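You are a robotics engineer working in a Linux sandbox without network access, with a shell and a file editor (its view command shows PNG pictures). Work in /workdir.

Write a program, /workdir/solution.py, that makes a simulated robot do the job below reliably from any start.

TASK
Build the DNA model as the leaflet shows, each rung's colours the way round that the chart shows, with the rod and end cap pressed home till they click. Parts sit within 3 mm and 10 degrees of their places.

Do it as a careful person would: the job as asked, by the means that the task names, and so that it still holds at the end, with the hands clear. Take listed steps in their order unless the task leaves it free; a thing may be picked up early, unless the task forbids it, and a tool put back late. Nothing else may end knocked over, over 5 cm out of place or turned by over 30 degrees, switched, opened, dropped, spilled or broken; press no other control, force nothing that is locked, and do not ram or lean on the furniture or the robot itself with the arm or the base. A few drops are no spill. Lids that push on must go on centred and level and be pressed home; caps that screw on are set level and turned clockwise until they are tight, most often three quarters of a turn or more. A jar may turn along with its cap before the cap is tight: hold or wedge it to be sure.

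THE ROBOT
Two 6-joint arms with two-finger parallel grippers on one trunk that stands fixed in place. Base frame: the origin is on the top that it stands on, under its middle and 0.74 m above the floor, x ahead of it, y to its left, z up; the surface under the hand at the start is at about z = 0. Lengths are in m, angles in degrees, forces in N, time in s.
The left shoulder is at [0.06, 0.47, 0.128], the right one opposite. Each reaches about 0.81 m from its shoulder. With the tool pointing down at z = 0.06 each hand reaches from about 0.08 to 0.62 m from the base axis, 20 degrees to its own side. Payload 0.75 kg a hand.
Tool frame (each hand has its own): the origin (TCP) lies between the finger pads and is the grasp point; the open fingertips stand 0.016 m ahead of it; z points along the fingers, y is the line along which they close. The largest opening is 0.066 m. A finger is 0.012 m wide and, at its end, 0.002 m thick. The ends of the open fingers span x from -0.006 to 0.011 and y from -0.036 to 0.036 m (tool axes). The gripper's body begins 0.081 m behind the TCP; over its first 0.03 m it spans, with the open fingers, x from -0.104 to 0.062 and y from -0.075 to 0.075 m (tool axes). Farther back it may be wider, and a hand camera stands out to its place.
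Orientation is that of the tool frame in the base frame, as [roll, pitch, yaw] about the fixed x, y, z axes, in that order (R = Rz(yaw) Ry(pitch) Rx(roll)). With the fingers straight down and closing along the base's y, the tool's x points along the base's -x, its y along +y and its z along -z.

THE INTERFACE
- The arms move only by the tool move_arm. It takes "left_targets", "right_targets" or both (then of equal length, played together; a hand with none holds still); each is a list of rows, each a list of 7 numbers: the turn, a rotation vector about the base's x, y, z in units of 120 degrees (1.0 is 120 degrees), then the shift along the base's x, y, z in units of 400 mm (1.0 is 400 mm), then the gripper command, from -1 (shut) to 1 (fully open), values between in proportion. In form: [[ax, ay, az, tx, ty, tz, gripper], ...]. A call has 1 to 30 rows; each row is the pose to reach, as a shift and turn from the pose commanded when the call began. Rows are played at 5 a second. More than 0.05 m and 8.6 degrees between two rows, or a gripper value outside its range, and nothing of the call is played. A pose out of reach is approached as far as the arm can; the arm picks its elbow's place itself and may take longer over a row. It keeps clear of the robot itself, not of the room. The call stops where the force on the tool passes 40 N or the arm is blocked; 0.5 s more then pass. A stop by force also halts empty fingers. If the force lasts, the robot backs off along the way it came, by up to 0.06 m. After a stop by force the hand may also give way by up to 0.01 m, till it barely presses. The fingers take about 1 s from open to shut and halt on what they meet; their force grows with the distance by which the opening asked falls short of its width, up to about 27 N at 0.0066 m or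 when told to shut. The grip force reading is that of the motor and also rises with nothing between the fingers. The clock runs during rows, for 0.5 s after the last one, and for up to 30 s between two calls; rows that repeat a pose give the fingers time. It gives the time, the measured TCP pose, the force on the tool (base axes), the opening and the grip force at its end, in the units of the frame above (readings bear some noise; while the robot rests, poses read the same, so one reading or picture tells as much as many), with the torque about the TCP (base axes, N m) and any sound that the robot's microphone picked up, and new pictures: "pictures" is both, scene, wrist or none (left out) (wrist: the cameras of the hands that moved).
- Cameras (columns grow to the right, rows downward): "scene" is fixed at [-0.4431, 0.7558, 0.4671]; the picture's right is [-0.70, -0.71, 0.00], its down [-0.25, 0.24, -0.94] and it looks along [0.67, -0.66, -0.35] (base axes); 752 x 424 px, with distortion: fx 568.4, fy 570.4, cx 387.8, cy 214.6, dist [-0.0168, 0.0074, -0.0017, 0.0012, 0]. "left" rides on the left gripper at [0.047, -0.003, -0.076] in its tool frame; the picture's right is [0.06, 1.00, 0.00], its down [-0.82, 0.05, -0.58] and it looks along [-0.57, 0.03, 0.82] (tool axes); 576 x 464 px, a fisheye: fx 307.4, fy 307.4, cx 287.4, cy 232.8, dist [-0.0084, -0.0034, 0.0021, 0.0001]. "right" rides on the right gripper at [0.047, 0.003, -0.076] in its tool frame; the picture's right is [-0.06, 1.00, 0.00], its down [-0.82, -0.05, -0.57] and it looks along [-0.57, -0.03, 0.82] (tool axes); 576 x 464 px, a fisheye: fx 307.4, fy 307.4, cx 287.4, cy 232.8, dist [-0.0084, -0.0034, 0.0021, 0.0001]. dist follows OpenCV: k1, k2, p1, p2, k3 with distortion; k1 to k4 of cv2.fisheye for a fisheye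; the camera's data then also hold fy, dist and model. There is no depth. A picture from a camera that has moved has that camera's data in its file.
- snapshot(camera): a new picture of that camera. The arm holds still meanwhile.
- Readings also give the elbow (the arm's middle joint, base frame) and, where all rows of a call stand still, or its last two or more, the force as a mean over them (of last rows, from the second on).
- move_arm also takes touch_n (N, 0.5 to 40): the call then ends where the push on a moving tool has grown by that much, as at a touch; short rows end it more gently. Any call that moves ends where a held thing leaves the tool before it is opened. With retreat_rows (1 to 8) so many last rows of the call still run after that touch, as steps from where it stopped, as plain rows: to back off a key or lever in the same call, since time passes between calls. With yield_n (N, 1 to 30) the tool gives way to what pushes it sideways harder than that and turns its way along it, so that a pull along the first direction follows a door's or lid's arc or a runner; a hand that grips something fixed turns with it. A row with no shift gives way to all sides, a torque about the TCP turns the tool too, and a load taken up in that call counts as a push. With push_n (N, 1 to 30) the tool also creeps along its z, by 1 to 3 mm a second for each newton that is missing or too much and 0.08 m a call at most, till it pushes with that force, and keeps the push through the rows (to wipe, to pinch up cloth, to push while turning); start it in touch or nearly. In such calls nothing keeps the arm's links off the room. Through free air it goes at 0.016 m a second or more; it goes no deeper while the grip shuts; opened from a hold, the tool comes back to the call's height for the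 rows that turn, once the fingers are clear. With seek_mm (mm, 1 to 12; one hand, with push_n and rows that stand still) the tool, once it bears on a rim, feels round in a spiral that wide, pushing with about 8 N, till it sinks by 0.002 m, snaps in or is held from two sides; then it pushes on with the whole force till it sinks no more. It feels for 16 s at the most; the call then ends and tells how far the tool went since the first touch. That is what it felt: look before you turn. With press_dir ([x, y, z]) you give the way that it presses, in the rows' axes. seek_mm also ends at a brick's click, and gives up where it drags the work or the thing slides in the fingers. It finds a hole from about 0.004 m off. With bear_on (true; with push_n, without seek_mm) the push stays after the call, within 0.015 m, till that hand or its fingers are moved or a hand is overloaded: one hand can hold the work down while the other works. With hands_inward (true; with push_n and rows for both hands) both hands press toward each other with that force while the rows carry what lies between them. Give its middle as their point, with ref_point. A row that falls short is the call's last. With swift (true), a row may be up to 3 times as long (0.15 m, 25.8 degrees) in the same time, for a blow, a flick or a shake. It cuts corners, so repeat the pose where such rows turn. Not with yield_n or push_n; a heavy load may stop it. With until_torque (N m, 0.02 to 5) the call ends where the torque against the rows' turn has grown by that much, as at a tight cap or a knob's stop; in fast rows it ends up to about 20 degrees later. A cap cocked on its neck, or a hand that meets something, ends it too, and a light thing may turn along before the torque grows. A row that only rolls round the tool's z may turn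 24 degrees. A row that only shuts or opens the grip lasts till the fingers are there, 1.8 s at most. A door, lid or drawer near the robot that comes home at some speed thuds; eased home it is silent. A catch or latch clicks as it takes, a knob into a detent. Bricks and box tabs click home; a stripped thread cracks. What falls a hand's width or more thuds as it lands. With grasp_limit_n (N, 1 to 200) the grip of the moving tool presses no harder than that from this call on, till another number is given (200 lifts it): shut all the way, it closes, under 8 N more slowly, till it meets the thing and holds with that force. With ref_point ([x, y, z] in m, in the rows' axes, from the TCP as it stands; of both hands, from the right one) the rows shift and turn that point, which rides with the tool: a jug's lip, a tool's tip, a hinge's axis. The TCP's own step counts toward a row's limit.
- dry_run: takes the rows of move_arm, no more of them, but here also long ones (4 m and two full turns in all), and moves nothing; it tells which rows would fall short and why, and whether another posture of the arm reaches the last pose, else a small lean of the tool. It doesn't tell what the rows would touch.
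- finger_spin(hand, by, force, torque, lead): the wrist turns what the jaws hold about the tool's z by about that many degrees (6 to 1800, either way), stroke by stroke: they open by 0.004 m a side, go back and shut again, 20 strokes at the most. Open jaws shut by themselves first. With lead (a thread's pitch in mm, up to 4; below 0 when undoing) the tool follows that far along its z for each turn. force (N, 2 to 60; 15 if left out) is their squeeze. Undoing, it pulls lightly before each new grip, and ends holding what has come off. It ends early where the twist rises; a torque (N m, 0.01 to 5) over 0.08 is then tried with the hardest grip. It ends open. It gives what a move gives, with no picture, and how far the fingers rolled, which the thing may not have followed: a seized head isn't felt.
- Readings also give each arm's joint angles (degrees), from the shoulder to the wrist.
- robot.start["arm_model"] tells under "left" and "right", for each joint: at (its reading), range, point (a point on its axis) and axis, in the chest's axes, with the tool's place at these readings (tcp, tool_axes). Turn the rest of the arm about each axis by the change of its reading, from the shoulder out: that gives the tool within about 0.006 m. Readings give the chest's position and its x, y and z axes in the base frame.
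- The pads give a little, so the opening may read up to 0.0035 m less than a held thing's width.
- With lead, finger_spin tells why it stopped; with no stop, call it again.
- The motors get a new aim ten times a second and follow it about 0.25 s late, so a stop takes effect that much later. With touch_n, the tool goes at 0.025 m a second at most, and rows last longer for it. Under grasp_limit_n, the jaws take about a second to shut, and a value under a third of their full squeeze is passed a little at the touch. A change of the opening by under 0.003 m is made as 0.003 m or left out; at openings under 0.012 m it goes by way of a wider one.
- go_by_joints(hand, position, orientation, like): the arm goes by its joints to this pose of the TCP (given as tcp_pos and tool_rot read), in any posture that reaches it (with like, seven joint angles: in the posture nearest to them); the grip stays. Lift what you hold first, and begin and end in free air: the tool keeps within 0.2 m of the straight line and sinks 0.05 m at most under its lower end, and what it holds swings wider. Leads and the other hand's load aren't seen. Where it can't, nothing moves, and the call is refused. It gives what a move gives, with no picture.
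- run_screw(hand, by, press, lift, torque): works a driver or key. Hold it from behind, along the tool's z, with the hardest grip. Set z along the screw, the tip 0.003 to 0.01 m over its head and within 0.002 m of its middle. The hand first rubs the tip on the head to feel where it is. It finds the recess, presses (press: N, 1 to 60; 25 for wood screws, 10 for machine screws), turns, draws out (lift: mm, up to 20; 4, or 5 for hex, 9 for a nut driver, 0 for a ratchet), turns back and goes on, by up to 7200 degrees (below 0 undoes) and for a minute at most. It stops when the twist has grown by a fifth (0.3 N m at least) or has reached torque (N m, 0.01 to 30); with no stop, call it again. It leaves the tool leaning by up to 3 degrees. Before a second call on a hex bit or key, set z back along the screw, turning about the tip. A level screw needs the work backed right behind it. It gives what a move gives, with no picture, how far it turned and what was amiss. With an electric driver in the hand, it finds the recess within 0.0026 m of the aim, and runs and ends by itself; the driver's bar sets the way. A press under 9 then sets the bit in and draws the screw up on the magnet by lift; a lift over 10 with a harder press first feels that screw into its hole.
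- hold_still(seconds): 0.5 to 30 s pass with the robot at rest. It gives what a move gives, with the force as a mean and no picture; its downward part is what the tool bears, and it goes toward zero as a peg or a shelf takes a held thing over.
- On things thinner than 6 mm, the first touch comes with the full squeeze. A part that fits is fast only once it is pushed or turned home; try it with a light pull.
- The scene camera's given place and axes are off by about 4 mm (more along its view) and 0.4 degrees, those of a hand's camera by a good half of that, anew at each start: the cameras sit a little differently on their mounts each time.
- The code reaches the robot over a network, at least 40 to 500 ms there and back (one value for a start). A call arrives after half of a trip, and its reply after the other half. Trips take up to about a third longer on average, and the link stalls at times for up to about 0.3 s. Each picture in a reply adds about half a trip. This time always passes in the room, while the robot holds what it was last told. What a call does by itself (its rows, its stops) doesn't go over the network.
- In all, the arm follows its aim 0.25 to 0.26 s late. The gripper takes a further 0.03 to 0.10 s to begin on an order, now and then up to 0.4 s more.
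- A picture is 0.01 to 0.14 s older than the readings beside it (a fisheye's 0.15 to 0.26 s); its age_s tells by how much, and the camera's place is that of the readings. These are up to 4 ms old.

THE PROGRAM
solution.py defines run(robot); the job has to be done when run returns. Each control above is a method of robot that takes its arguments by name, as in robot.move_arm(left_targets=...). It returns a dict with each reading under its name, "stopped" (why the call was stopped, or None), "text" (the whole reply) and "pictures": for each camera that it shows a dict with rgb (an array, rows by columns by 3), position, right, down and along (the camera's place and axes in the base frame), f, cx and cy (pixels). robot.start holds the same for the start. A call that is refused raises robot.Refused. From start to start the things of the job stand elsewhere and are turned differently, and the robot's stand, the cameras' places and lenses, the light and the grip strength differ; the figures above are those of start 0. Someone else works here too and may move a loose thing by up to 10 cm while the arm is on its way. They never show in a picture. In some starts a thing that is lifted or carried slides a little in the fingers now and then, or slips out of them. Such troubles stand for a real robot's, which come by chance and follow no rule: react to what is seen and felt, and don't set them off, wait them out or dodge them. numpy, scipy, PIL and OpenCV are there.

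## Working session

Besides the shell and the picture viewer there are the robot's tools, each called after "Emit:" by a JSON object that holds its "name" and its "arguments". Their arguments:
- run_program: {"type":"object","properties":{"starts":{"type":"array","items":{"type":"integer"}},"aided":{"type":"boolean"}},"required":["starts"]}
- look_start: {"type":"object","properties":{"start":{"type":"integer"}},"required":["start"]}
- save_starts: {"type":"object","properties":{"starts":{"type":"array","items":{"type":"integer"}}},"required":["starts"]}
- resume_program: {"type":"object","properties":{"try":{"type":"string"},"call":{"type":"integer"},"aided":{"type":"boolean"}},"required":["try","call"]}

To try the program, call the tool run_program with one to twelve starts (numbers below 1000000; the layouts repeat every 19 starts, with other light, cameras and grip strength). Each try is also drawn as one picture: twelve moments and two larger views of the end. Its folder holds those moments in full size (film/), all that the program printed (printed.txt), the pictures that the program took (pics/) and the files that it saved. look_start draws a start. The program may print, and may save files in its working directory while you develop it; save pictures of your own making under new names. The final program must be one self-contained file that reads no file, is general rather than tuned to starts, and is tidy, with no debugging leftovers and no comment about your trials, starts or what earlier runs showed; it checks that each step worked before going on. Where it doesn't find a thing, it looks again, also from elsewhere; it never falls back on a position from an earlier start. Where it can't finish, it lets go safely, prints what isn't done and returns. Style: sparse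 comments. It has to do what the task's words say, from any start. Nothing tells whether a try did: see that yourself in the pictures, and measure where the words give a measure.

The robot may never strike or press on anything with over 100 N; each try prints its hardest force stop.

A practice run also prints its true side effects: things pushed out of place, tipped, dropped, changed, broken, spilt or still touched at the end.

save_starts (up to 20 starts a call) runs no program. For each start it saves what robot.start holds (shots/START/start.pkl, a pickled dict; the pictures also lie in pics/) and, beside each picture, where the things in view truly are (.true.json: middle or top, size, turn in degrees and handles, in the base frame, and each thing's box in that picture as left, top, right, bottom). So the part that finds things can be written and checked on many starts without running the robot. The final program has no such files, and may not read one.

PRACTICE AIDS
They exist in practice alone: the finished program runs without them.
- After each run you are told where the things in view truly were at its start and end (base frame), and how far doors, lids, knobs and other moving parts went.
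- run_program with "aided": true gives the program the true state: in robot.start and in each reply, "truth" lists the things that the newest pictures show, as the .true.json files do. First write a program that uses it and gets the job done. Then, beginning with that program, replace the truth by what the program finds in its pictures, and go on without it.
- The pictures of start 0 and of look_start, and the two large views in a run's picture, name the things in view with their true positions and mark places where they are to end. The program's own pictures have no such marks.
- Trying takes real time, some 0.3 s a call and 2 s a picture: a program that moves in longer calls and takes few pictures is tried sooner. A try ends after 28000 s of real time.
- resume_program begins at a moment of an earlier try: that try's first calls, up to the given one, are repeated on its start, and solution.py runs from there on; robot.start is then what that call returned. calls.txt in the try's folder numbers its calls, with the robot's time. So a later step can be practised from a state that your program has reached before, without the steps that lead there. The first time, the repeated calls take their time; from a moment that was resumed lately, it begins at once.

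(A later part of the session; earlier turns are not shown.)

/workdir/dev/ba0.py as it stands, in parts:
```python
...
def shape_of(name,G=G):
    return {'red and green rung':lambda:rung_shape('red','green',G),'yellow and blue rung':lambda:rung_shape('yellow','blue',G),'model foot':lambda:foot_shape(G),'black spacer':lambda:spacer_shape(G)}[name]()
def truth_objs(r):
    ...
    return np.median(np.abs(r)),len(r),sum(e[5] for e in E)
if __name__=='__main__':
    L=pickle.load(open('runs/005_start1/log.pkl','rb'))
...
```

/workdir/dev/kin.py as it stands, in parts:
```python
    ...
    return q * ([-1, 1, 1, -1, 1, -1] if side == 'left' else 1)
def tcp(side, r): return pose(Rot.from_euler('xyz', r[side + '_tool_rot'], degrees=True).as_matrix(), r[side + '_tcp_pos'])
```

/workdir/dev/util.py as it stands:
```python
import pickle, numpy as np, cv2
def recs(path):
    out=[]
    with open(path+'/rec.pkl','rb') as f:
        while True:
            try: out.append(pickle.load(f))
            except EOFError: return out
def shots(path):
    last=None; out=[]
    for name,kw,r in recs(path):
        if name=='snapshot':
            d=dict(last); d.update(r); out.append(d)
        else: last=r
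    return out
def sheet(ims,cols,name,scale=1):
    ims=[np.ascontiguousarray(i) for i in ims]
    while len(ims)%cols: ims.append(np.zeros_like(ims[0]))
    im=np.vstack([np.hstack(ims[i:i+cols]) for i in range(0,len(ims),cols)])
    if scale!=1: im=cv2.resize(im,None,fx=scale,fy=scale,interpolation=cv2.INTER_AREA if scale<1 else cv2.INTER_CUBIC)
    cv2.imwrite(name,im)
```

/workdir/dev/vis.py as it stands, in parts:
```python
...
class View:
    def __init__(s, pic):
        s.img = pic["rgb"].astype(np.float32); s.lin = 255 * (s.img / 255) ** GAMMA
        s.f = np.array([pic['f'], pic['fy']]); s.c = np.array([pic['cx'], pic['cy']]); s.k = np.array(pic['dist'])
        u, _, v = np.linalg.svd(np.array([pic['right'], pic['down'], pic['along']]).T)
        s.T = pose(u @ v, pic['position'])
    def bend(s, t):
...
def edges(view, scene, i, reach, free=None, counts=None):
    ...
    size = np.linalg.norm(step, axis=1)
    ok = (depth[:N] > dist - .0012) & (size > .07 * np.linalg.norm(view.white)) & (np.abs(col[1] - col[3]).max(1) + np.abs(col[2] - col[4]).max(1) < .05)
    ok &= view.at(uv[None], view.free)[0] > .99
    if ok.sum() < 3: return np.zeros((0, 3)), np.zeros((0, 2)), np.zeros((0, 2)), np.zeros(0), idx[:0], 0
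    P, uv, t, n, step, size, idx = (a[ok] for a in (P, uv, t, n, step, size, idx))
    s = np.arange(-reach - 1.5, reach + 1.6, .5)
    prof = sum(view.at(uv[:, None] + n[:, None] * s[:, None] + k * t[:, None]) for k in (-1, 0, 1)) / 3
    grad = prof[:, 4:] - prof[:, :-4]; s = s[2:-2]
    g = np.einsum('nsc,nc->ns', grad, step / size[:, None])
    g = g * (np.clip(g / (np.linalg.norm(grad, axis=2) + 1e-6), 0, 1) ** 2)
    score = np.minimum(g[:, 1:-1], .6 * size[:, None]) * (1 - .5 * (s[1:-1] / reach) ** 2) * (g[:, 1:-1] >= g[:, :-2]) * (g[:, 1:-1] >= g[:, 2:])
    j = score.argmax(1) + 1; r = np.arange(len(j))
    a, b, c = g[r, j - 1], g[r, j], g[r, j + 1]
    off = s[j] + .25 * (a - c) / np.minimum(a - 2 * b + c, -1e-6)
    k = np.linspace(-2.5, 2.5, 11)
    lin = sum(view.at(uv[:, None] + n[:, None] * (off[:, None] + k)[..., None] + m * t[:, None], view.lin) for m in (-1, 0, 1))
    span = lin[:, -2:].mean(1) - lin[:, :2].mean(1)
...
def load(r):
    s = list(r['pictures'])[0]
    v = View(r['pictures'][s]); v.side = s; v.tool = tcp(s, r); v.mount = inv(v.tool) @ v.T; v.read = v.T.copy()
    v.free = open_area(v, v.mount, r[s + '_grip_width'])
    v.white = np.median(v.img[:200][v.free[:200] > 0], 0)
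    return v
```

View /tmp/a.png

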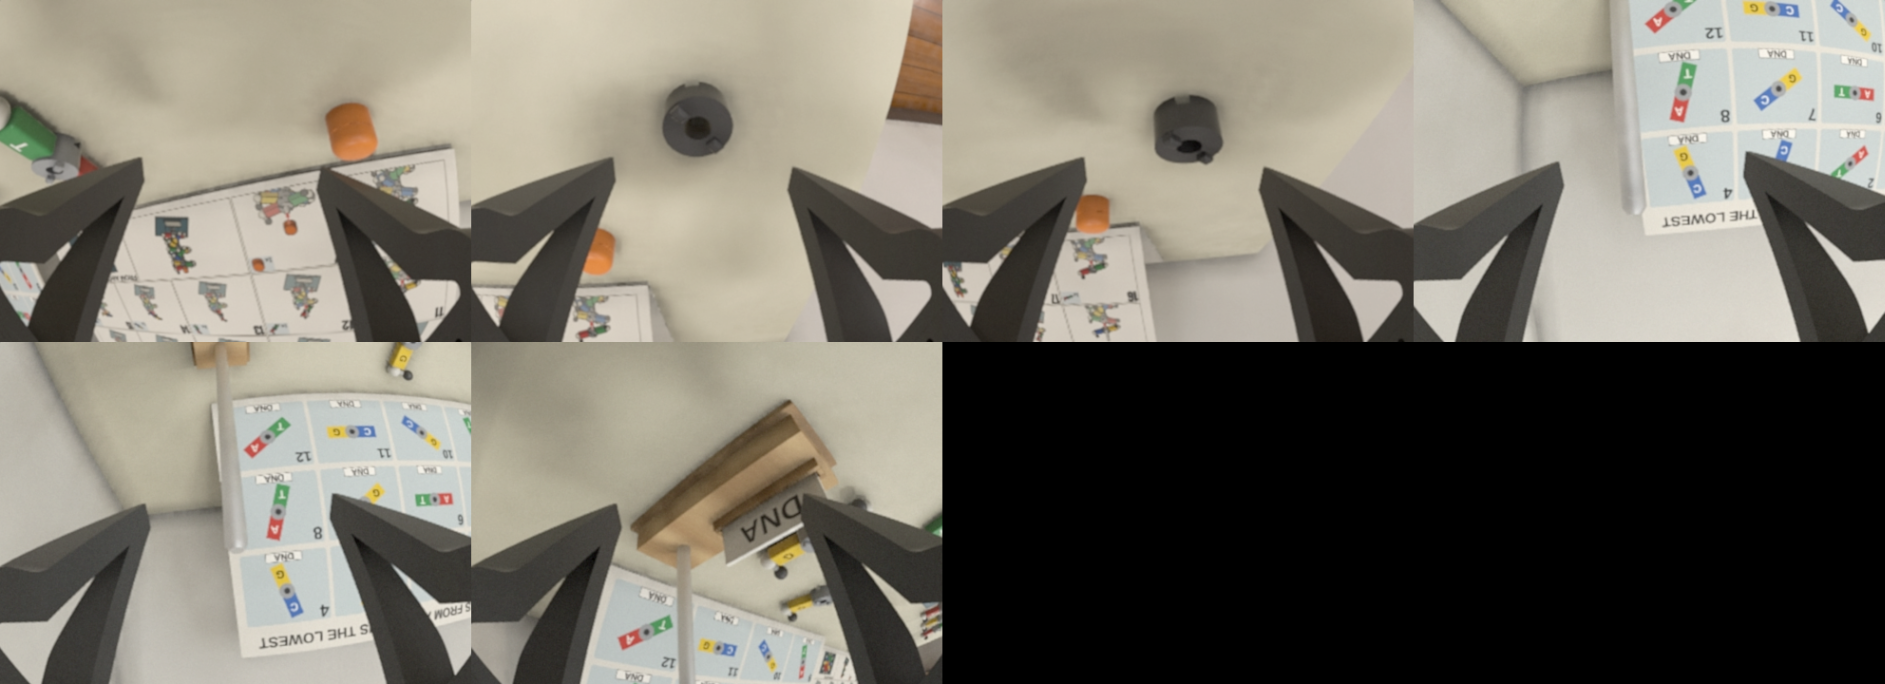

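```bash
mkdir -p /workdir/src; cd /workdir/src; cat > a_geom.py <<'E'
"""Builds the DNA model: name plate, rod, spacer, twelve rungs and end cap."""
import cv2
import numpy as np
from scipy import ndimage
from scipy.spatial.transform import Rotation

MM, DEG = 1e-3, np.pi / 180
SIDES = {'left': 1, 'right': -1}


class Trouble(Exception):
    """A step did not work."""


# ---------------------------------------------------------------- poses and kinematics

def rx(a):
    c, s = np.cos(a), np.sin(a)
    return np.array([[1, 0, 0], [0, c, -s], [0, s, c]])


def ry(a):
    c, s = np.cos(a), np.sin(a)
    return np.array([[c, 0, s], [0, 1, 0], [-s, 0, c]])


def rz(a):
    c, s = np.cos(a), np.sin(a)
    return np.array([[c, -s, 0], [s, c, 0], [0, 0, 1]])


def pose(R=np.eye(3), p=(0, 0, 0)):
    T = np.eye(4)
    T[:3, :3], T[:3, 3] = R, p
    return T


def shift(x=0., y=0., z=0.):
    return pose(p=(x, y, z))


def turn(a):
    return pose(rz(a))


def inv(T):
    return pose(T[:3, :3].T, -T[:3, :3].T @ T[:3, 3])


def twist(x):
    return pose(cv2.Rodrigues(np.array(x[3:], float))[0], x[:3])


def untwist(T):
    return np.r_[T[:3, 3], Rotation.from_matrix(T[:3, :3]).as_rotvec()]


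def move(T, P):
    return np.asarray(P) @ T[:3, :3].T + T[:3, 3]


def norm(v):
    return np.linalg.norm(v, axis=-1)


def unit(v):
    return v / np.maximum(norm(v), 1e-12)[..., None]


def wrap(a, period=2 * np.pi):
    return (a + period / 2) % period - period / 2


def yaw(T):
    return np.arctan2(T[1, 0], T[0, 0])


def tilt(T):
    return np.arccos(min(T[2, 2], 1))


def level(T):
    return pose(rz(yaw(T)), T[:3, 3])


def apart(A, B):
    return norm(A[:3, 3] - B[:3, 3]), np.arccos(np.clip(((A[:3, :3] * B[:3, :3]).sum() - 1) / 2, -1, 1))


def between(A, B, f):
    R = Rotation.from_rotvec(untwist(B @ inv(A))[3:] * f).as_matrix()
    return pose(R @ A[:3, :3], A[:3, 3] + f * (B[:3, 3] - A[:3, 3]))


def hand(heading, pitch, p, camera_up=True):
    """Tool pose that points along the heading and so far below level, closing level."""
    R = rz(heading) @ ry(pitch + np.pi / 2)
    return pose(R @ rz(np.pi) if camera_up else R, p)


UPPER_ARM, FOREARM, WRIST = np.array([.05955, 0, .3]), .3, .1997
Q_LOW = np.array([-165, -95, 20, -160, 14, -162]) * DEG
Q_HIGH = np.array([165, 66, 168, 160, 121, 162]) * DEG


def shoulder(side):
    return np.array([.06, .47 * SIDES[side], .128])


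def chain(side, q):
    """Joint places, joint axes and tool pose."""
    R1 = rz(q[0])
    R2 = R1 @ ry(q[1])
    R3 = R2 @ ry(q[2])
    R5 = R3 @ rz(q[3]) @ ry(q[4])
    top = shoulder(side)
    elbow = top + R2 @ UPPER_ARM
    wrist = elbow + R3[:, 2] * FOREARM
    places = np.array([top, top, elbow, wrist, wrist, wrist])
    axes = np.array([R1[:, 2], R2[:, 1], R3[:, 1], R3[:, 2], R5[:, 1], R5[:, 2]])
    return places, axes, pose(R5 @ rz(q[5]), wrist + R5[:, 2] * WRIST)


def fk(side, q):
    return chain(side, q)[2]


def ik(side, T):
    """Elbow-up joint angles; a pose beyond reach gives a stretched elbow."""
    w = T[:3, 3] - T[:3, 2] * WRIST - shoulder(side)
    upper, crank = norm(UPPER_ARM), np.arctan2(UPPER_ARM[0], UPPER_ARM[2])
    bend = np.arccos(np.clip((w @ w - upper ** 2 - FOREARM ** 2) / (2 * upper * FOREARM), -1, 1))
    q0, q2 = np.arctan2(w[1], w[0]), bend + crank
    q1 = np.arctan2(norm(w[:2]), w[2]) - np.arctan2(FOREARM * np.sin(bend), upper + FOREARM * np.cos(bend)) - crank
    M = (rz(q0) @ ry(q1 + q2)).T @ T[:3, :3]
    return np.array([q0, q1, q2, np.arctan2(M[1, 2], M[0, 2]), np.arccos(np.clip(M[2, 2], -1, 1)),
                     np.arctan2(M[2, 1], -M[2, 0])])


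def leeway(q):
    return np.minimum(q - Q_LOW, Q_HIGH - q).min()


def gravity(side, q):
    """Rough torque of the arm's own weight on each joint."""
    places, axes, T = chain(side, q)
    centres = np.array([(places[1] + places[2]) / 2, (places[2] + places[3]) / 2, move(T, (-.01, 0, -.12))])
    weights = np.array([8., 7, 8]) * (np.arange(3) >= np.array([0, 0, 1, 2, 2, 2])[:, None])
    arm = weights @ centres - weights.sum(1)[:, None] * places
    return axes[:, 1] * arm[:, 0] - axes[:, 0] * arm[:, 1]


class Geometry:
    """Where tool and camera truly are for given readings: joint offsets, sag and the camera's mount."""
    SPREAD = np.r_[[2 * DEG] * 6, .4 * DEG, .6 * DEG, 1.5 * DEG, 1.5 * DEG, [2 * MM] * 3, [.3 * DEG] * 3]

    def __init__(self, side, mount):
        self.side, self.nominal, self.x = side, mount, np.zeros(16)

    def error(self, q, x):
        return x[:6] + np.r_[0, x[6:10], 0] * gravity(self.side, q)

    def mount(self):
        return self.nominal @ twist(self.x[10:])

    def tool(self, q):
        return fk(self.side, q + self.error(q, self.x))

    def camera(self, q, change=0):
        x = self.x + change
        return fk(self.side, q + self.error(q, x)) @ self.nominal @ twist(x[10:])

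    def solve(self, T):
        true = ik(self.side, T)
        return true - self.error(true - self.x[:6], self.x)
E
cat > b_parts.py <<'E'


# ---------------------------------------------------------------- the parts

# The chart, lowest rung first: its kind, and where its red or yellow end points on the foot.
CHART = [('red', 0), ('red', 216), ('yellow', 72), ('yellow', 288), ('yellow', 324), ('red', 180),
         ('yellow', 216), ('red', 72), ('red', 108), ('yellow', 144), ('yellow', 0), ('red', 36)]
PAIRS = {'red': 'green', 'yellow': 'blue'}

# Colours relative to the table's.
TINT = dict(red=(.88, .24, .25), green=(.22, .58, .33), blue=(.22, .36, .95), yellow=(1.08, .87, .15),
            hub=(.62, .64, .78), hole=(.1, .1, .12), white=(1.1, 1.1, 1.2), dark=(.26, .27, .32),
            foot=(.32, .46, .63), orange=(1, .44, .14), steel=(.85, .86, 1), wood=(.85, .62, .42),
            card=(.95, .96, 1.1))


def solids(*items):
    """Boxes (two corners), upright cylinders (radius, bottom, top) and balls (centre, radius), given in mm."""
    return [(form, np.array(size) * MM, tint) for form, size, tint in items]


def rung_shape(kind):
    shape = solids(('cylinder', (14, 0, 16), 'hub'), ('cylinder', (5.3, 16, 16.01), 'hole'))
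    for s, tint in ((1, kind), (-1, PAIRS[kind])):
        lo, hi = sorted((s * 11, s * 44))
        shape += solids(('box', (lo, -8.8, 1, hi, 8.8, 13.3), tint), ('ball', (s * 50, 0, 8, 8), 'white'),
                        ('ball', (s * 47.55, s * 15.5, 16, 6.9), 'dark'))
    return shape


SHAPES = dict(
    red=rung_shape('red'), yellow=rung_shape('yellow'),
    foot=solids(('box', (-75, -55, 0, 75, 55, 10), 'foot'), ('cylinder', (30.7, 10, 18.5), 'foot'),
                ('cylinder', (14, 18.5, 30), 'foot'), ('cylinder', (4.2, 30, 30.01), 'hole'),
                ('box', (-40, -52.3, 10, 40, -41.5, 21), 'foot'), ('box', (-37, -48.8, 21, 37, -44.3, 21.01), 'hole')),
    spacer=solids(('cylinder', (14, 0, 16), 'dark'), ('cylinder', (5.3, 16, 16.01), 'hole')),
    cap=solids(('cylinder', (12, 0, 23), 'orange')),
    holder=solids(('box', (-68, -22, 0, 68, 22, 26), 'wood')),
    plate=solids(('box', (-35, -1.5, 0, 35, 1.5, 34), 'card')),
    rod=solids(('cylinder', (5, 0, 243), 'steel')))


class Thing:
    def __init__(self, kind, T):
        self.kind, self.T, self.shape = kind, T, SHAPES[kind]

    @property
    def p(self):
        return self.T[:3, 3]


def hit(form, size, eye, rays):
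    """Distance along each ray to a solid, and how much the face that it meets is lit from above."""
    with np.errstate(all='ignore'):
        if form == 'ball':
            w = eye - size[:3]
            b = rays @ w
            near = -b - np.sqrt(b * b - w @ w + size[3] ** 2)
            return np.where(near > 0, near, np.inf), np.full(len(rays), .6)
        if form == 'box':
            a, b = (size[:3] - eye) / rays, (size[3:] - eye) / rays
            enter = np.minimum(a, b)
            near, far, flat = enter.max(1), np.maximum(a, b).min(1), enter.argmax(1) == 2
        else:
            A, B = (rays[:, :2] ** 2).sum(1), rays[:, :2] @ eye[:2]
            root = np.sqrt(B * B - A * (eye[:2] @ eye[:2] - size[0] ** 2))
            a, b = (size[1] - eye[2]) / rays[:, 2], (size[2] - eye[2]) / rays[:, 2]
            near = np.maximum((-B - root) / A, np.minimum(a, b))
            far = np.minimum((-B + root) / A, np.maximum(a, b))
            flat = np.minimum(a, b) > (-B - root) / A
        return np.where((near <= far) & (near > 0), near, np.inf), (flat & (rays[:, 2] < 0)) * 1.


def cast(things, eye, rays):
    """Depth and expected colour along rays from one point."""
    depth, colour = np.full(len(rays), np.inf), np.ones((len(rays), 3))
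    for thing in things:
        w = thing.p - eye
        some = np.flatnonzero(w @ w - (rays @ w) ** 2 < (.25 if thing.kind == 'rod' else .1) ** 2)
        if not len(some):
            continue
        own_eye, own_rays = -w @ thing.T[:3, :3], rays[some] @ thing.T[:3, :3]
        for form, size, tint in thing.shape:
            t, lit = hit(form, size, own_eye, own_rays)
            front = t < depth[some]
            depth[some[front]] = t[front]
            colour[some[front]] = np.array(TINT[tint]) * (.6 + .4 * lit[front, None])
    return depth, colour


def outline(shape, eye):
    """Points on the edges of a shape as seen from the eye, with their directions."""
    points, ways = [], []
    X, Y, Z = np.eye(3)

    def line(a, b):
        n = int(min(norm(b - a) / (2.5 * MM), 36))
        points.append(a + (b - a) * ((np.arange(n) + .5) / max(n, 1))[:, None])
        ways.append(np.tile(unit(b - a), (n, 1)))

    def ring(centre, u, v, radius, n):
        a = np.arange(n)[:, None] * 2 * np.pi / n
        points.append(centre + radius * (u * np.cos(a) + v * np.sin(a)))
        ways.append(v * np.cos(a) - u * np.sin(a))

    for form, size, tint in shape:
        if tint == 'white':
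            continue
        if form == 'ball':
            w = eye - size[:3]
            k, u = size[3] ** 2 / (w @ w), unit(np.cross(w, (.1, .2, 1)))
            ring(size[:3] + k * w, u, unit(np.cross(w, u)), size[3] * np.sqrt(1 - k), 20)
        elif form == 'cylinder':
            for z in size[2:] if tint == 'hole' else size[1:]:
                ring(z * Z, X, Y, size[0], 20 if size[0] < 8 * MM else 36)
            for s in (1, -1):
                a = np.arctan2(eye[1], eye[0]) + s * np.arccos(min(1, size[0] / norm(eye[:2])))
                p = size[0] * (X * np.cos(a) + Y * np.sin(a))
                line(p + size[1] * Z, p + size[2] * Z)
        else:
            corners = size.reshape(2, 3)
            for i, j, k in np.ndindex(3, 2, 2):
                a = corners[np.roll((0, j, k), i), range(3)]
                if tint != 'hole' or a[2] == size[5]:
                    line(a, a + np.eye(3)[i] * (size[i + 3] - size[i]))
    return np.vstack(points), np.vstack(ways)
E
cat > c_vision.py <<'E'


# ---------------------------------------------------------------- pictures

# Corners of one finger's hull, y from its inner face.
FINGER = np.array([(s * x, y, z) for s in (1, -1) for x, y, z in (
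    (6.2, 0, 16), (6.2, 2, 16), (23, 20, -34), (30, 1, -52), (31, 20, -56), (24, 2, -90), (24, 20, -90))]) * MM


def picture_pose(picture):
    u, _, v = np.linalg.svd(np.array([picture['right'], picture['down'], picture['along']]).T)
    return pose(u @ v, picture['position'])


class View:
    """A hand camera's picture with its place."""

    def __init__(self, picture, geometry, opening):
        self.geometry, self.opening = geometry, opening
        self.q = ik(geometry.side, picture_pose(picture) @ inv(geometry.nominal))
        self.T, self.play = geometry.camera(self.q), np.zeros(6)
        self.focal = np.array([picture['f'], picture['fy']])
        self.centre, self.lens = np.array([picture['cx'], picture['cy']]), np.array(picture['dist'])
        self.rgb = picture['rgb'].astype(np.float32)
        self.linear = (self.rgb / 255) ** 2.2
        self.free = self.open_area()
        self.table = self.table_colour()
        self.seen = None

    @property
    def eye(self):
        return self.T[:3, 3]

    def stretch(self, t):
        return np.polyval(np.r_[self.lens[3::-1], 1], t * t)

    def pixel(self, Q):
        r = np.maximum(norm(Q[..., :2]), 1e-12)
        t = np.arctan2(r, Q[..., 2])
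        return self.centre + self.focal * Q[..., :2] * (t * self.stretch(t) / r)[..., None]

    def project(self, P):
        return self.pixel(move(inv(self.T), P))

    def ray(self, uv):
        x = (np.asarray(uv, float) - self.centre) / self.focal
        t = r = np.maximum(norm(x), 1e-9)
        for _ in range(3):
            t = r / self.stretch(t)
        return np.concatenate([x * (np.sin(t) / r)[..., None], np.cos(t)[..., None]], -1) @ self.T[:3, :3].T

    def on_level(self, uv, z):
        d = self.ray(uv)
        return self.eye + d * ((z - self.eye[2]) / np.minimum(d[..., 2], -1e-3))[..., None]

    @staticmethod
    def sample(image, uv):
        grid = np.asarray(uv, np.float32).reshape(-1, uv.shape[-2], 2)
        return cv2.remap(image, grid, None, cv2.INTER_LINEAR).reshape(uv.shape[:-1] + image.shape[2:])

    def shows(self, P):
        return self.sample(self.free, self.project(P)) > .99

    def open_area(self):
        """The part of the picture that the fingers leave free."""
        rows, cols = np.indices(self.rgb.shape[:2])
        bright = cv2.GaussianBlur(self.rgb.max(2), (0, 0), 1)
        fingers = np.zeros(rows.shape, np.uint8)
        f = np.linspace(0, 1, 12)[:, None, None, None]
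        for s in (1, -1):
            Q = move(inv(self.geometry.mount()), (FINGER + (0, self.opening / 2, 0)) * (1, s, 1))
            uv = self.pixel(Q[:, None] * f + Q * (1 - f)).reshape(-1, 2)
            cv2.fillConvexPoly(fingers, cv2.convexHull(np.round(uv).astype(np.int32)), 1)
        free = (fingers == 0) & (np.hypot(cols - self.centre[0], rows - self.centre[1]) < 328) & (rows < 440)
        if not self.geometry.x.any():
            free &= (cv2.dilate(fingers, np.ones((31, 31))) == 0) | (bright > .45 * np.median(bright[free]))
        return cv2.erode(free.astype(np.float32), np.ones((9, 9)), borderValue=0)

    def table_colour(self):
        uv = np.mgrid[4:self.rgb.shape[1]:8, 4:self.rgb.shape[0]:8].reshape(2, -1).T
        uv = uv[self.free[uv[:, 1], uv[:, 0]] > 0]
        P, colours = self.on_level(uv, 0), self.rgb[uv[:, 1], uv[:, 0]]
        inside = (np.abs(P[:, 0] - .24) < .19) & (np.abs(P[:, 1]) < .55)
        colours = colours[inside] if inside.sum() > 60 else colours
        return np.median(colours[colours[:, 1] >= np.percentile(colours[:, 1], 40)], 0)

    def masks(self):
        soft = cv2.GaussianBlur(self.rgb, (0, 0), .8) / (self.table * np.float32([.97, 1, 1.12]))
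        h, s, v = cv2.split(cv2.cvtColor(soft, cv2.COLOR_RGB2HSV))
        found = dict(red=(s > .28) & ((h < 13) | (h > 335)), green=(s > .2) & (h > 100) & (h < 170),
                     blue=(s > .28) & (h > 212) & (h < 255), yellow=(s > .45) & (h > 39) & (h < 62),
                     foot=(s > .16) & (h > 180) & (h < 222) & (v < .85), dark=(v < .56) & (s < .3),
                     warm=(s > .3) & (h > 13) & (h < 39))
        return {name: mask & (self.free > 0) for name, mask in found.items()}

    def blobs(self, mask, z, least, most):
        """Patches of a mask within a range of areas: outline at height z, middle pixel, and whether it is whole."""
        inner = cv2.erode(self.free, np.ones((3, 3)))
        for contour in cv2.findContours(mask.astype(np.uint8), cv2.RETR_EXTERNAL, cv2.CHAIN_APPROX_NONE)[0]:
            uv = contour[:, 0]
            moments = cv2.moments(cv2.convexHull(contour))
            if moments['m00'] < 25:
                continue
            rim = self.on_level(uv, z)[:, :2].astype(np.float32)
            x, y = rim.mean(0)
            if -.09 < x < .56 and -.63 < y < .58 and least < cv2.contourArea(cv2.convexHull(rim)) / MM ** 2 < most:
                middle = np.array([moments['m10'], moments['m01']]) / moments['m00']
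                yield rim, middle, inner[uv[:, 1], uv[:, 0]].mean() > .97

    def share(self, mask, P):
        return self.sample(mask.astype(np.float32), self.project(P)).mean()

    def spot(self):
        """Things on the table, roughly placed, each with points of it and their pixels."""
        masks, found = self.masks(), []
        a = np.arange(16) * np.pi / 8
        circle = np.c_[np.cos(a), np.sin(a), 0 * a]
        for kind, other in PAIRS.items():
            ends = [[uv for _, uv, whole in self.blobs(masks[c], 9 * MM, 230, 1300) if whole] for c in (kind, other)]
            for pair in (np.array([u, v]) for u in ends[0] for v in ends[1]):
                A, B = self.on_level(pair, 9 * MM)
                T = pose(rz(np.arctan2(*(A - B)[1::-1])), (A + B) / 2 * (1, 1, 0))
                if 47 * MM < norm(A - B) < 66 * MM and self.is_rung(masks, T, norm(A - B) / (56 * MM), circle):
                    found.append((Thing(kind, T), np.array([(28, 0, 9), (-28, 0, 9)]) * MM, pair))
        for kind, mask, z, least, most in (('spacer', 'dark', 8, 500, 1250), ('cap', 'warm', 11, 330, 1150)):
            for rim, uv, whole in self.blobs(masks[mask], z * MM, least, most):
                p, (width, length) = self.on_level(uv, z * MM), np.sort(cv2.minAreaRect(rim)[1])
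                around = p + circle * (length / 2 + 5 * MM)
                busy = masks['dark'] | masks['foot'] | masks['warm'] | masks['red'] | masks['green'] | masks['blue']
                solid = cv2.contourArea(rim) > .85 * cv2.contourArea(cv2.convexHull(rim))
                if whole and solid and width > 20 * MM and length < 1.8 * width and self.share(busy, around) < .2:
                    found.append((Thing(kind, shift(*p[:2])), np.array([(0, 0, z * MM)]), uv[None]))
        for kind, mask, z, size in (('foot', 'foot', 6, (150, 110)), ('holder', 'warm', 13, (140, 54))):
            for rim, uv, whole in self.blobs(masks[mask], z * MM, .65 * np.prod(size), 1.5 * np.prod(size)):
                (x, y), sides, angle = cv2.minAreaRect(rim)
                if whole and np.abs(np.sort(sides)[::-1] / MM - size).max() < 20:
                    T = pose(rz((angle + 90 * (sides[0] < sides[1])) * DEG), (x, y, 0))
                    found.append((Thing(kind, T), np.array([(0, 0, z * MM)]), self.project([(x, y, z * MM)])))
        return found

    def is_rung(self, masks, T, scale, circle):
        """Tells a real rung from a printed one or a chance pair by its hub and dark beads."""
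        beads = [move(T, np.array([s * 47.5 * scale, s * 15.5 * scale, 16]) * MM + 3 * MM * circle) for s in (1, -1)]
        shares = [self.share(masks['dark'], bead) for bead in beads if self.shows(bead).all()]
        hub = self.share(masks['dark'], move(T, (0, 0, 14 * MM) + 2.5 * MM * circle))
        return len(shares) > 0 and min(shares) > .25 and hub > .15

    def edges(self, thing, scene, reach):
        """Matches a thing's outline: its points, their normals and pixels in the picture, weights, number sought."""
        P, ways = outline(thing.shape, move(inv(thing.T), self.eye))
        W = move(thing.T, P)
        uv = self.project(W)
        t = unit(self.project(move(thing.T, P + 1e-4 * ways)) - uv)
        n = t[:, ::-1] * (1, -1)
        rays = self.ray(uv + np.array([0, 1.2, -1.2, 2.8, -2.8])[:, None, None] * n).reshape(-1, 3)
        depth, colour = cast(scene, self.eye, rays)
        colour = colour.reshape(5, -1, 3)
        step = (colour[1] - colour[2]) * self.table
        size = norm(step)
        good = (depth[:len(P)] > norm(W - self.eye) - 1.2 * MM) & (size > .07 * norm(self.table)) & self.shows(W)
        good &= norm(colour[1] - colour[3]) + norm(colour[2] - colour[4]) < .05
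        P, uv, t, n, step, size = (a[good] for a in (P, uv, t, n, step, size))
        if not len(P):
            return P, n, uv, size, 0

        def profile(image, s):
            across = uv[:, None] + n[:, None] * s[..., None]
            return sum(self.sample(image, across + k * t[:, None]) for k in (-1, 0, 1)) / 3

        s = np.arange(-reach - 1.5, reach + 1.6, .5)
        values = profile(self.rgb, s)
        slope, s = values[:, 4:] - values[:, :-4], s[2:-2]
        g = np.einsum('nsc,nc->ns', slope, unit(step))
        g *= np.clip(g / (norm(slope) + 1e-6), 0, 1) ** 2
        peaks = (g[:, 1:-1] >= g[:, :-2]) & (g[:, 1:-1] >= g[:, 2:])
        score = np.minimum(g[:, 1:-1], .6 * size[:, None]) * (1 - .5 * (s[1:-1] / reach) ** 2) * peaks
        best = score.argmax(1) + 1
        a, b, c = (g[np.arange(len(P)), best + k] for k in (-1, 0, 1))
        offset = s[best] + np.clip(.25 * (a - c) / np.minimum(a - 2 * b + c, -1e-6), -.5, .5)
        # Blur acts on light, not on pixel values: the edge lies where the light is halfway.
        light = profile(self.linear, offset[:, None] + np.linspace(-2.5, 2.5, 11))
        light -= light[:, :2].mean(1, keepdims=True)
        span = light[:, -2:].mean(1)
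        risen = np.einsum('nsc,nc->n', light[:, 1:-1], span) / 9 / (norm(span) ** 2 + 1e-9)
        offset += np.clip((.5 - risen) * 4.5, -1, 1)
        found = uv + n * offset[:, None]
        good = (score.max(1) > 0) & (b > np.maximum(.15 * size, 3)) & (self.sample(self.free, found) > .5)
        return P[good], n[good], found[good], np.clip(b / 25, .3, 1)[good], len(P)

    def misfit(self, T, P, n, found):
        """Pixel errors of points on a thing at T, and their slopes for a small motion in the camera's frame."""
        Q = move(inv(self.T) @ T, P)
        uv = self.pixel(Q)
        g = ((self.pixel(Q + 1e-6 * np.eye(3)[:, None]) - uv) * n).sum(-1).T / 1e-6
        return ((uv - found) * n).sum(1), np.c_[g, np.cross(Q, g)]


def carry_over(T):
    """Turns a small motion in a thing's frame into one in the frame that T is given in."""
    R = T[:3, :3]
    return np.block([[R, np.cross(T[:3, 3], R.T).T], [np.zeros((3, 3)), R]])


def fit(views, group, scene, spread, reaches=(10, 7, 4, 2.5, 2)):
    """Moves things as one body onto their outlines. Gives the share of edges that match, and their number."""
    lead, scene = group[0], [t for t in scene if t not in group] + group
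    start, members = lead.T, [inv(lead.T) @ t.T for t in group]
    prior = np.diag(np.asarray(spread, float) ** -2)
    for reach in reaches:
        links = [(v, t, *v.edges(t, scene, reach)) for v in views for t in group]
        for _ in range(4):
            H, b, matched = prior.copy(), prior @ untwist(inv(start) @ lead.T), 0
            for view, thing, P, n, found, weight, _ in links:
                r, J = view.misfit(thing.T, P, n, found)
                J = J @ carry_over(inv(view.T) @ lead.T)
                weight = weight / (1 + (r / (.2 * reach + .3)) ** 2)
                H, b = H + J.T @ (J * weight[:, None]), b + J.T @ (weight * r)
                matched += (np.abs(r) < 1.2).sum()
            T = lead.T @ twist(-np.linalg.solve(H, b))
            for thing, member in zip(group, members):
                thing.T = T @ member
    return matched / max(sum(link[-1] for link in links), 1), matched
E
cat > /workdir/dev/build.sh <<'E'
#!/bin/bash
cd /workdir; cat src/[a-z]_*.py > dev/sol.py
E
chmod +x /workdir/dev/build.sh; /workdir/dev/build.sh
cd /workdir/dev; cat > t_spot.py <<'E'
from util import *; from sol import *
import sys,time
NAMES={'red and green rung':'red','yellow and blue rung':'yellow','model foot':'foot','black spacer':'spacer','name plate':'plate','centre rod':'rod'}
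def read_tool(side,r): return pose(Rotation.from_euler('xyz',r[side+'_tool_rot'],degrees=True).as_matrix(),r[side+'_tcp_pos'])
def load(path):
    r0=recs(path)[0][2]
    G={s:Geometry(s,inv(read_tool(s,r0))@picture_pose(r0['pictures'][s])) for s in SIDES}
    V=[]; truth={}
    for r in shots(path):
        s=list(r['pictures'])[0]; V.append(View(r['pictures'][s],G[s],r[s+'_grip_width']))
        for t in r.get('truth',[]): truth[tuple(t['centre'])]=Thing(NAMES[t['name']],pose(rz(t['yaw']*DEG),t['centre'][:2]+[0]))
    return G,V,list(truth.values())
def draw(v,things,S=1,im=None,col=(255,0,255)):
    if im is None: im=cv2.resize(np.ascontiguousarray(v.rgb[:,:,::-1]).astype(np.uint8),None,fx=S,fy=S,interpolation=cv2.INTER_CUBIC)
    for t in things:
        P,_=outline(t.shape,move(inv(t.T),v.eye)); W=move(t.T,P); d=norm(W-v.eye)
        ok=cast(things,v.eye,unit(W-v.eye))[0]>d-.0012
        for u in v.project(W[ok]): cv2.circle(im,tuple(np.round((u+.5)*S-.5).astype(int).tolist()),0 if S<3 else 1,col,-1)
    return im
if __name__=='__main__':
    ims=[]
    for st in sys.argv[1:]:
        G,V,truth=load('../runs/007_start'+st); t=time.time()
        for v in V:
            f=v.spot(); im=draw(v,[])
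            for th,P,uv in f:
                cv2.putText(im,th.kind[:2],tuple(uv.mean(0).astype(int).tolist()),0,.8,(255,0,255),2)
            ims.append(im[:380])
        print(time.time()-t)
    sheet(ims,5,'/tmp/a.png',.68)
E
python t_spot.py 15
```

```text
Traceback (most recent call last):
  File "/workdir/dev/t_spot.py", line 23, in <module>
    G,V,truth=load('../runs/007_start'+st); t=time.time()
              ~~~~^^^^^^^^^^^^^^^^^^^^^^^^
  File "/workdir/dev/t_spot.py", line 11, in load
    for t in r.get('truth',[]): truth[tuple(t['centre'])]=Thing(NAMES[t['name']],pose(rz(t['yaw']*DEG),t['centre'][:2]+[0]))
                                                                ~~~~~^^^^^^^^^^^
KeyError: 'end cap'
```

View /tmp/a.png

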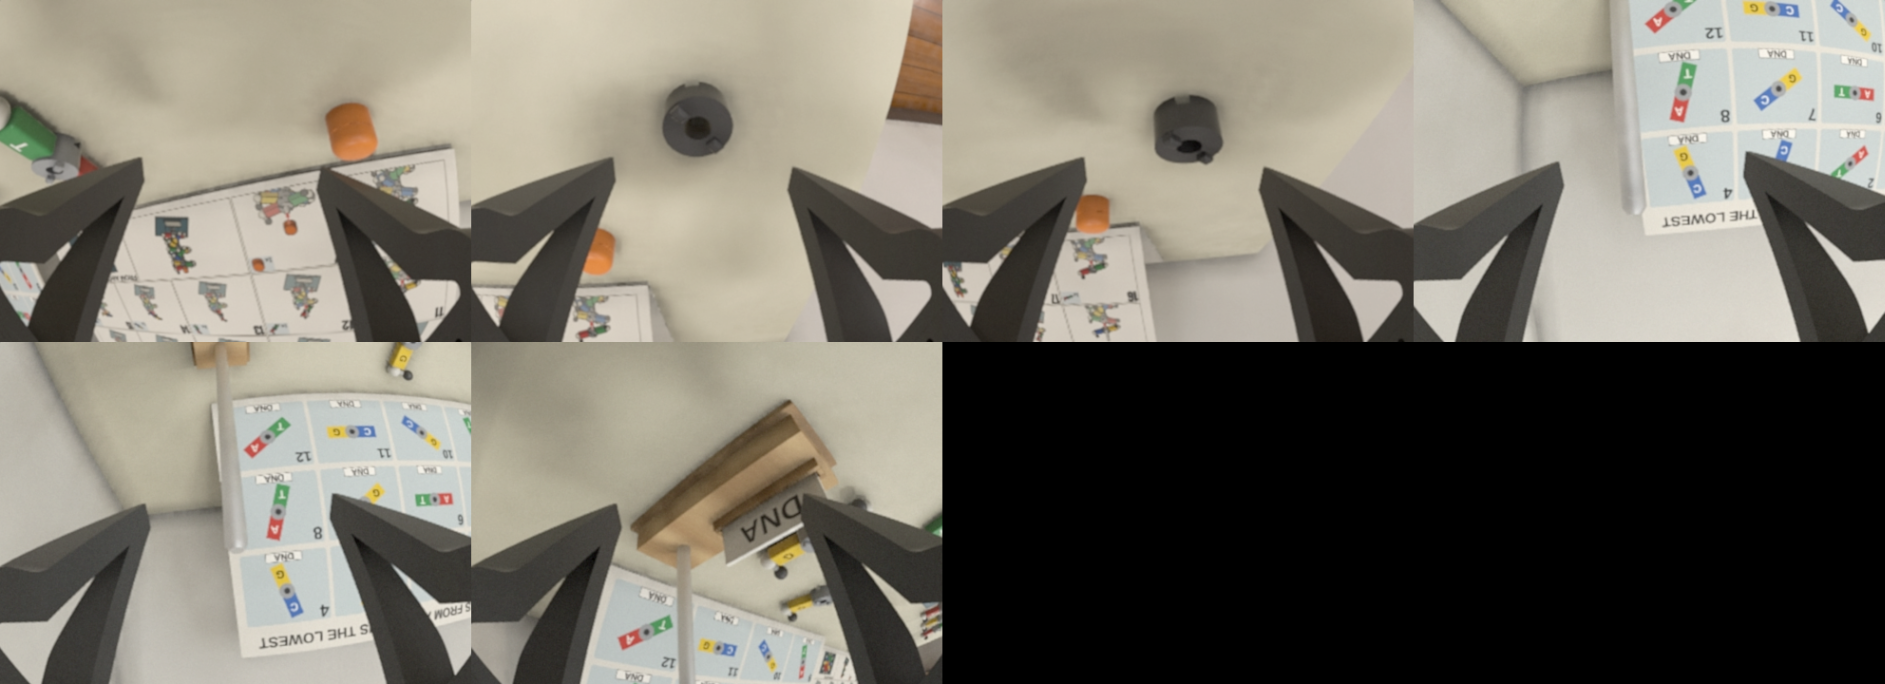

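```bash
cd /workdir/dev; sed -i "s/'centre rod':'rod'}/'centre rod':'rod','end cap':'cap'}/" t_spot.py; python - <<'E'
from util import *
seen={}
for r in shots('../runs/007_start15'):
    for t in r['truth']: seen[t['name']]=t
    print(len(r['truth']),end=' ')
for t in seen.values(): print(t)
E
python t_spot.py 15
```

```text
16 16 16 16 16 16 16 16 16 16 16 16 16 16 16 16 16 16 16 16 {'name': 'model foot', 'centre': [0.173, 0.015, 0.017], 'size': [0.15, 0.11, 0.034], 'yaw': -111.0, 'tilt': 0, 'foot_top_z': [0.0, 0.034]}
{'name': 'black spacer', 'centre': [0.131, 0.354, 0.01], 'size': [0.028, 0.028, 0.02], 'yaw': 152.0, 'tilt': 0, 'foot_top_z': [0.0, 0.02]}
{'name': 'red and green rung', 'centre': [0.175, -0.344, 0.012], 'size': [0.116, 0.045, 0.023], 'yaw': -92.0, 'tilt': 0, 'foot_top_z': [0.0, 0.023]}
{'name': 'yellow and blue rung', 'centre': [0.392, -0.215, 0.012], 'size': [0.116, 0.045, 0.023], 'yaw': -2.0, 'tilt': 0, 'foot_top_z': [0.0, 0.023]}
{'name': 'name plate', 'centre': [0.322, -0.385, 0.043], 'size': [0.07, 0.003, 0.034], 'yaw': -7.0, 'tilt': 0, 'foot_top_z': [0.026, 0.06]}
{'name': 'centre rod', 'centre': [0.394, -0.394, 0.13], 'size': [0.01, 0.01, 0.243], 'yaw': -97.0, 'tilt': 0, 'foot_top_z': [0.008, 0.251]}
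{'name': 'end cap', 'centre': [0.203, 0.32, 0.011], 'size': [0.024, 0.024, 0.022], 'yaw': 70.0, 'tilt': 0, 'foot_top_z': [0.0, 0.022]}
0.33299922943115234
```

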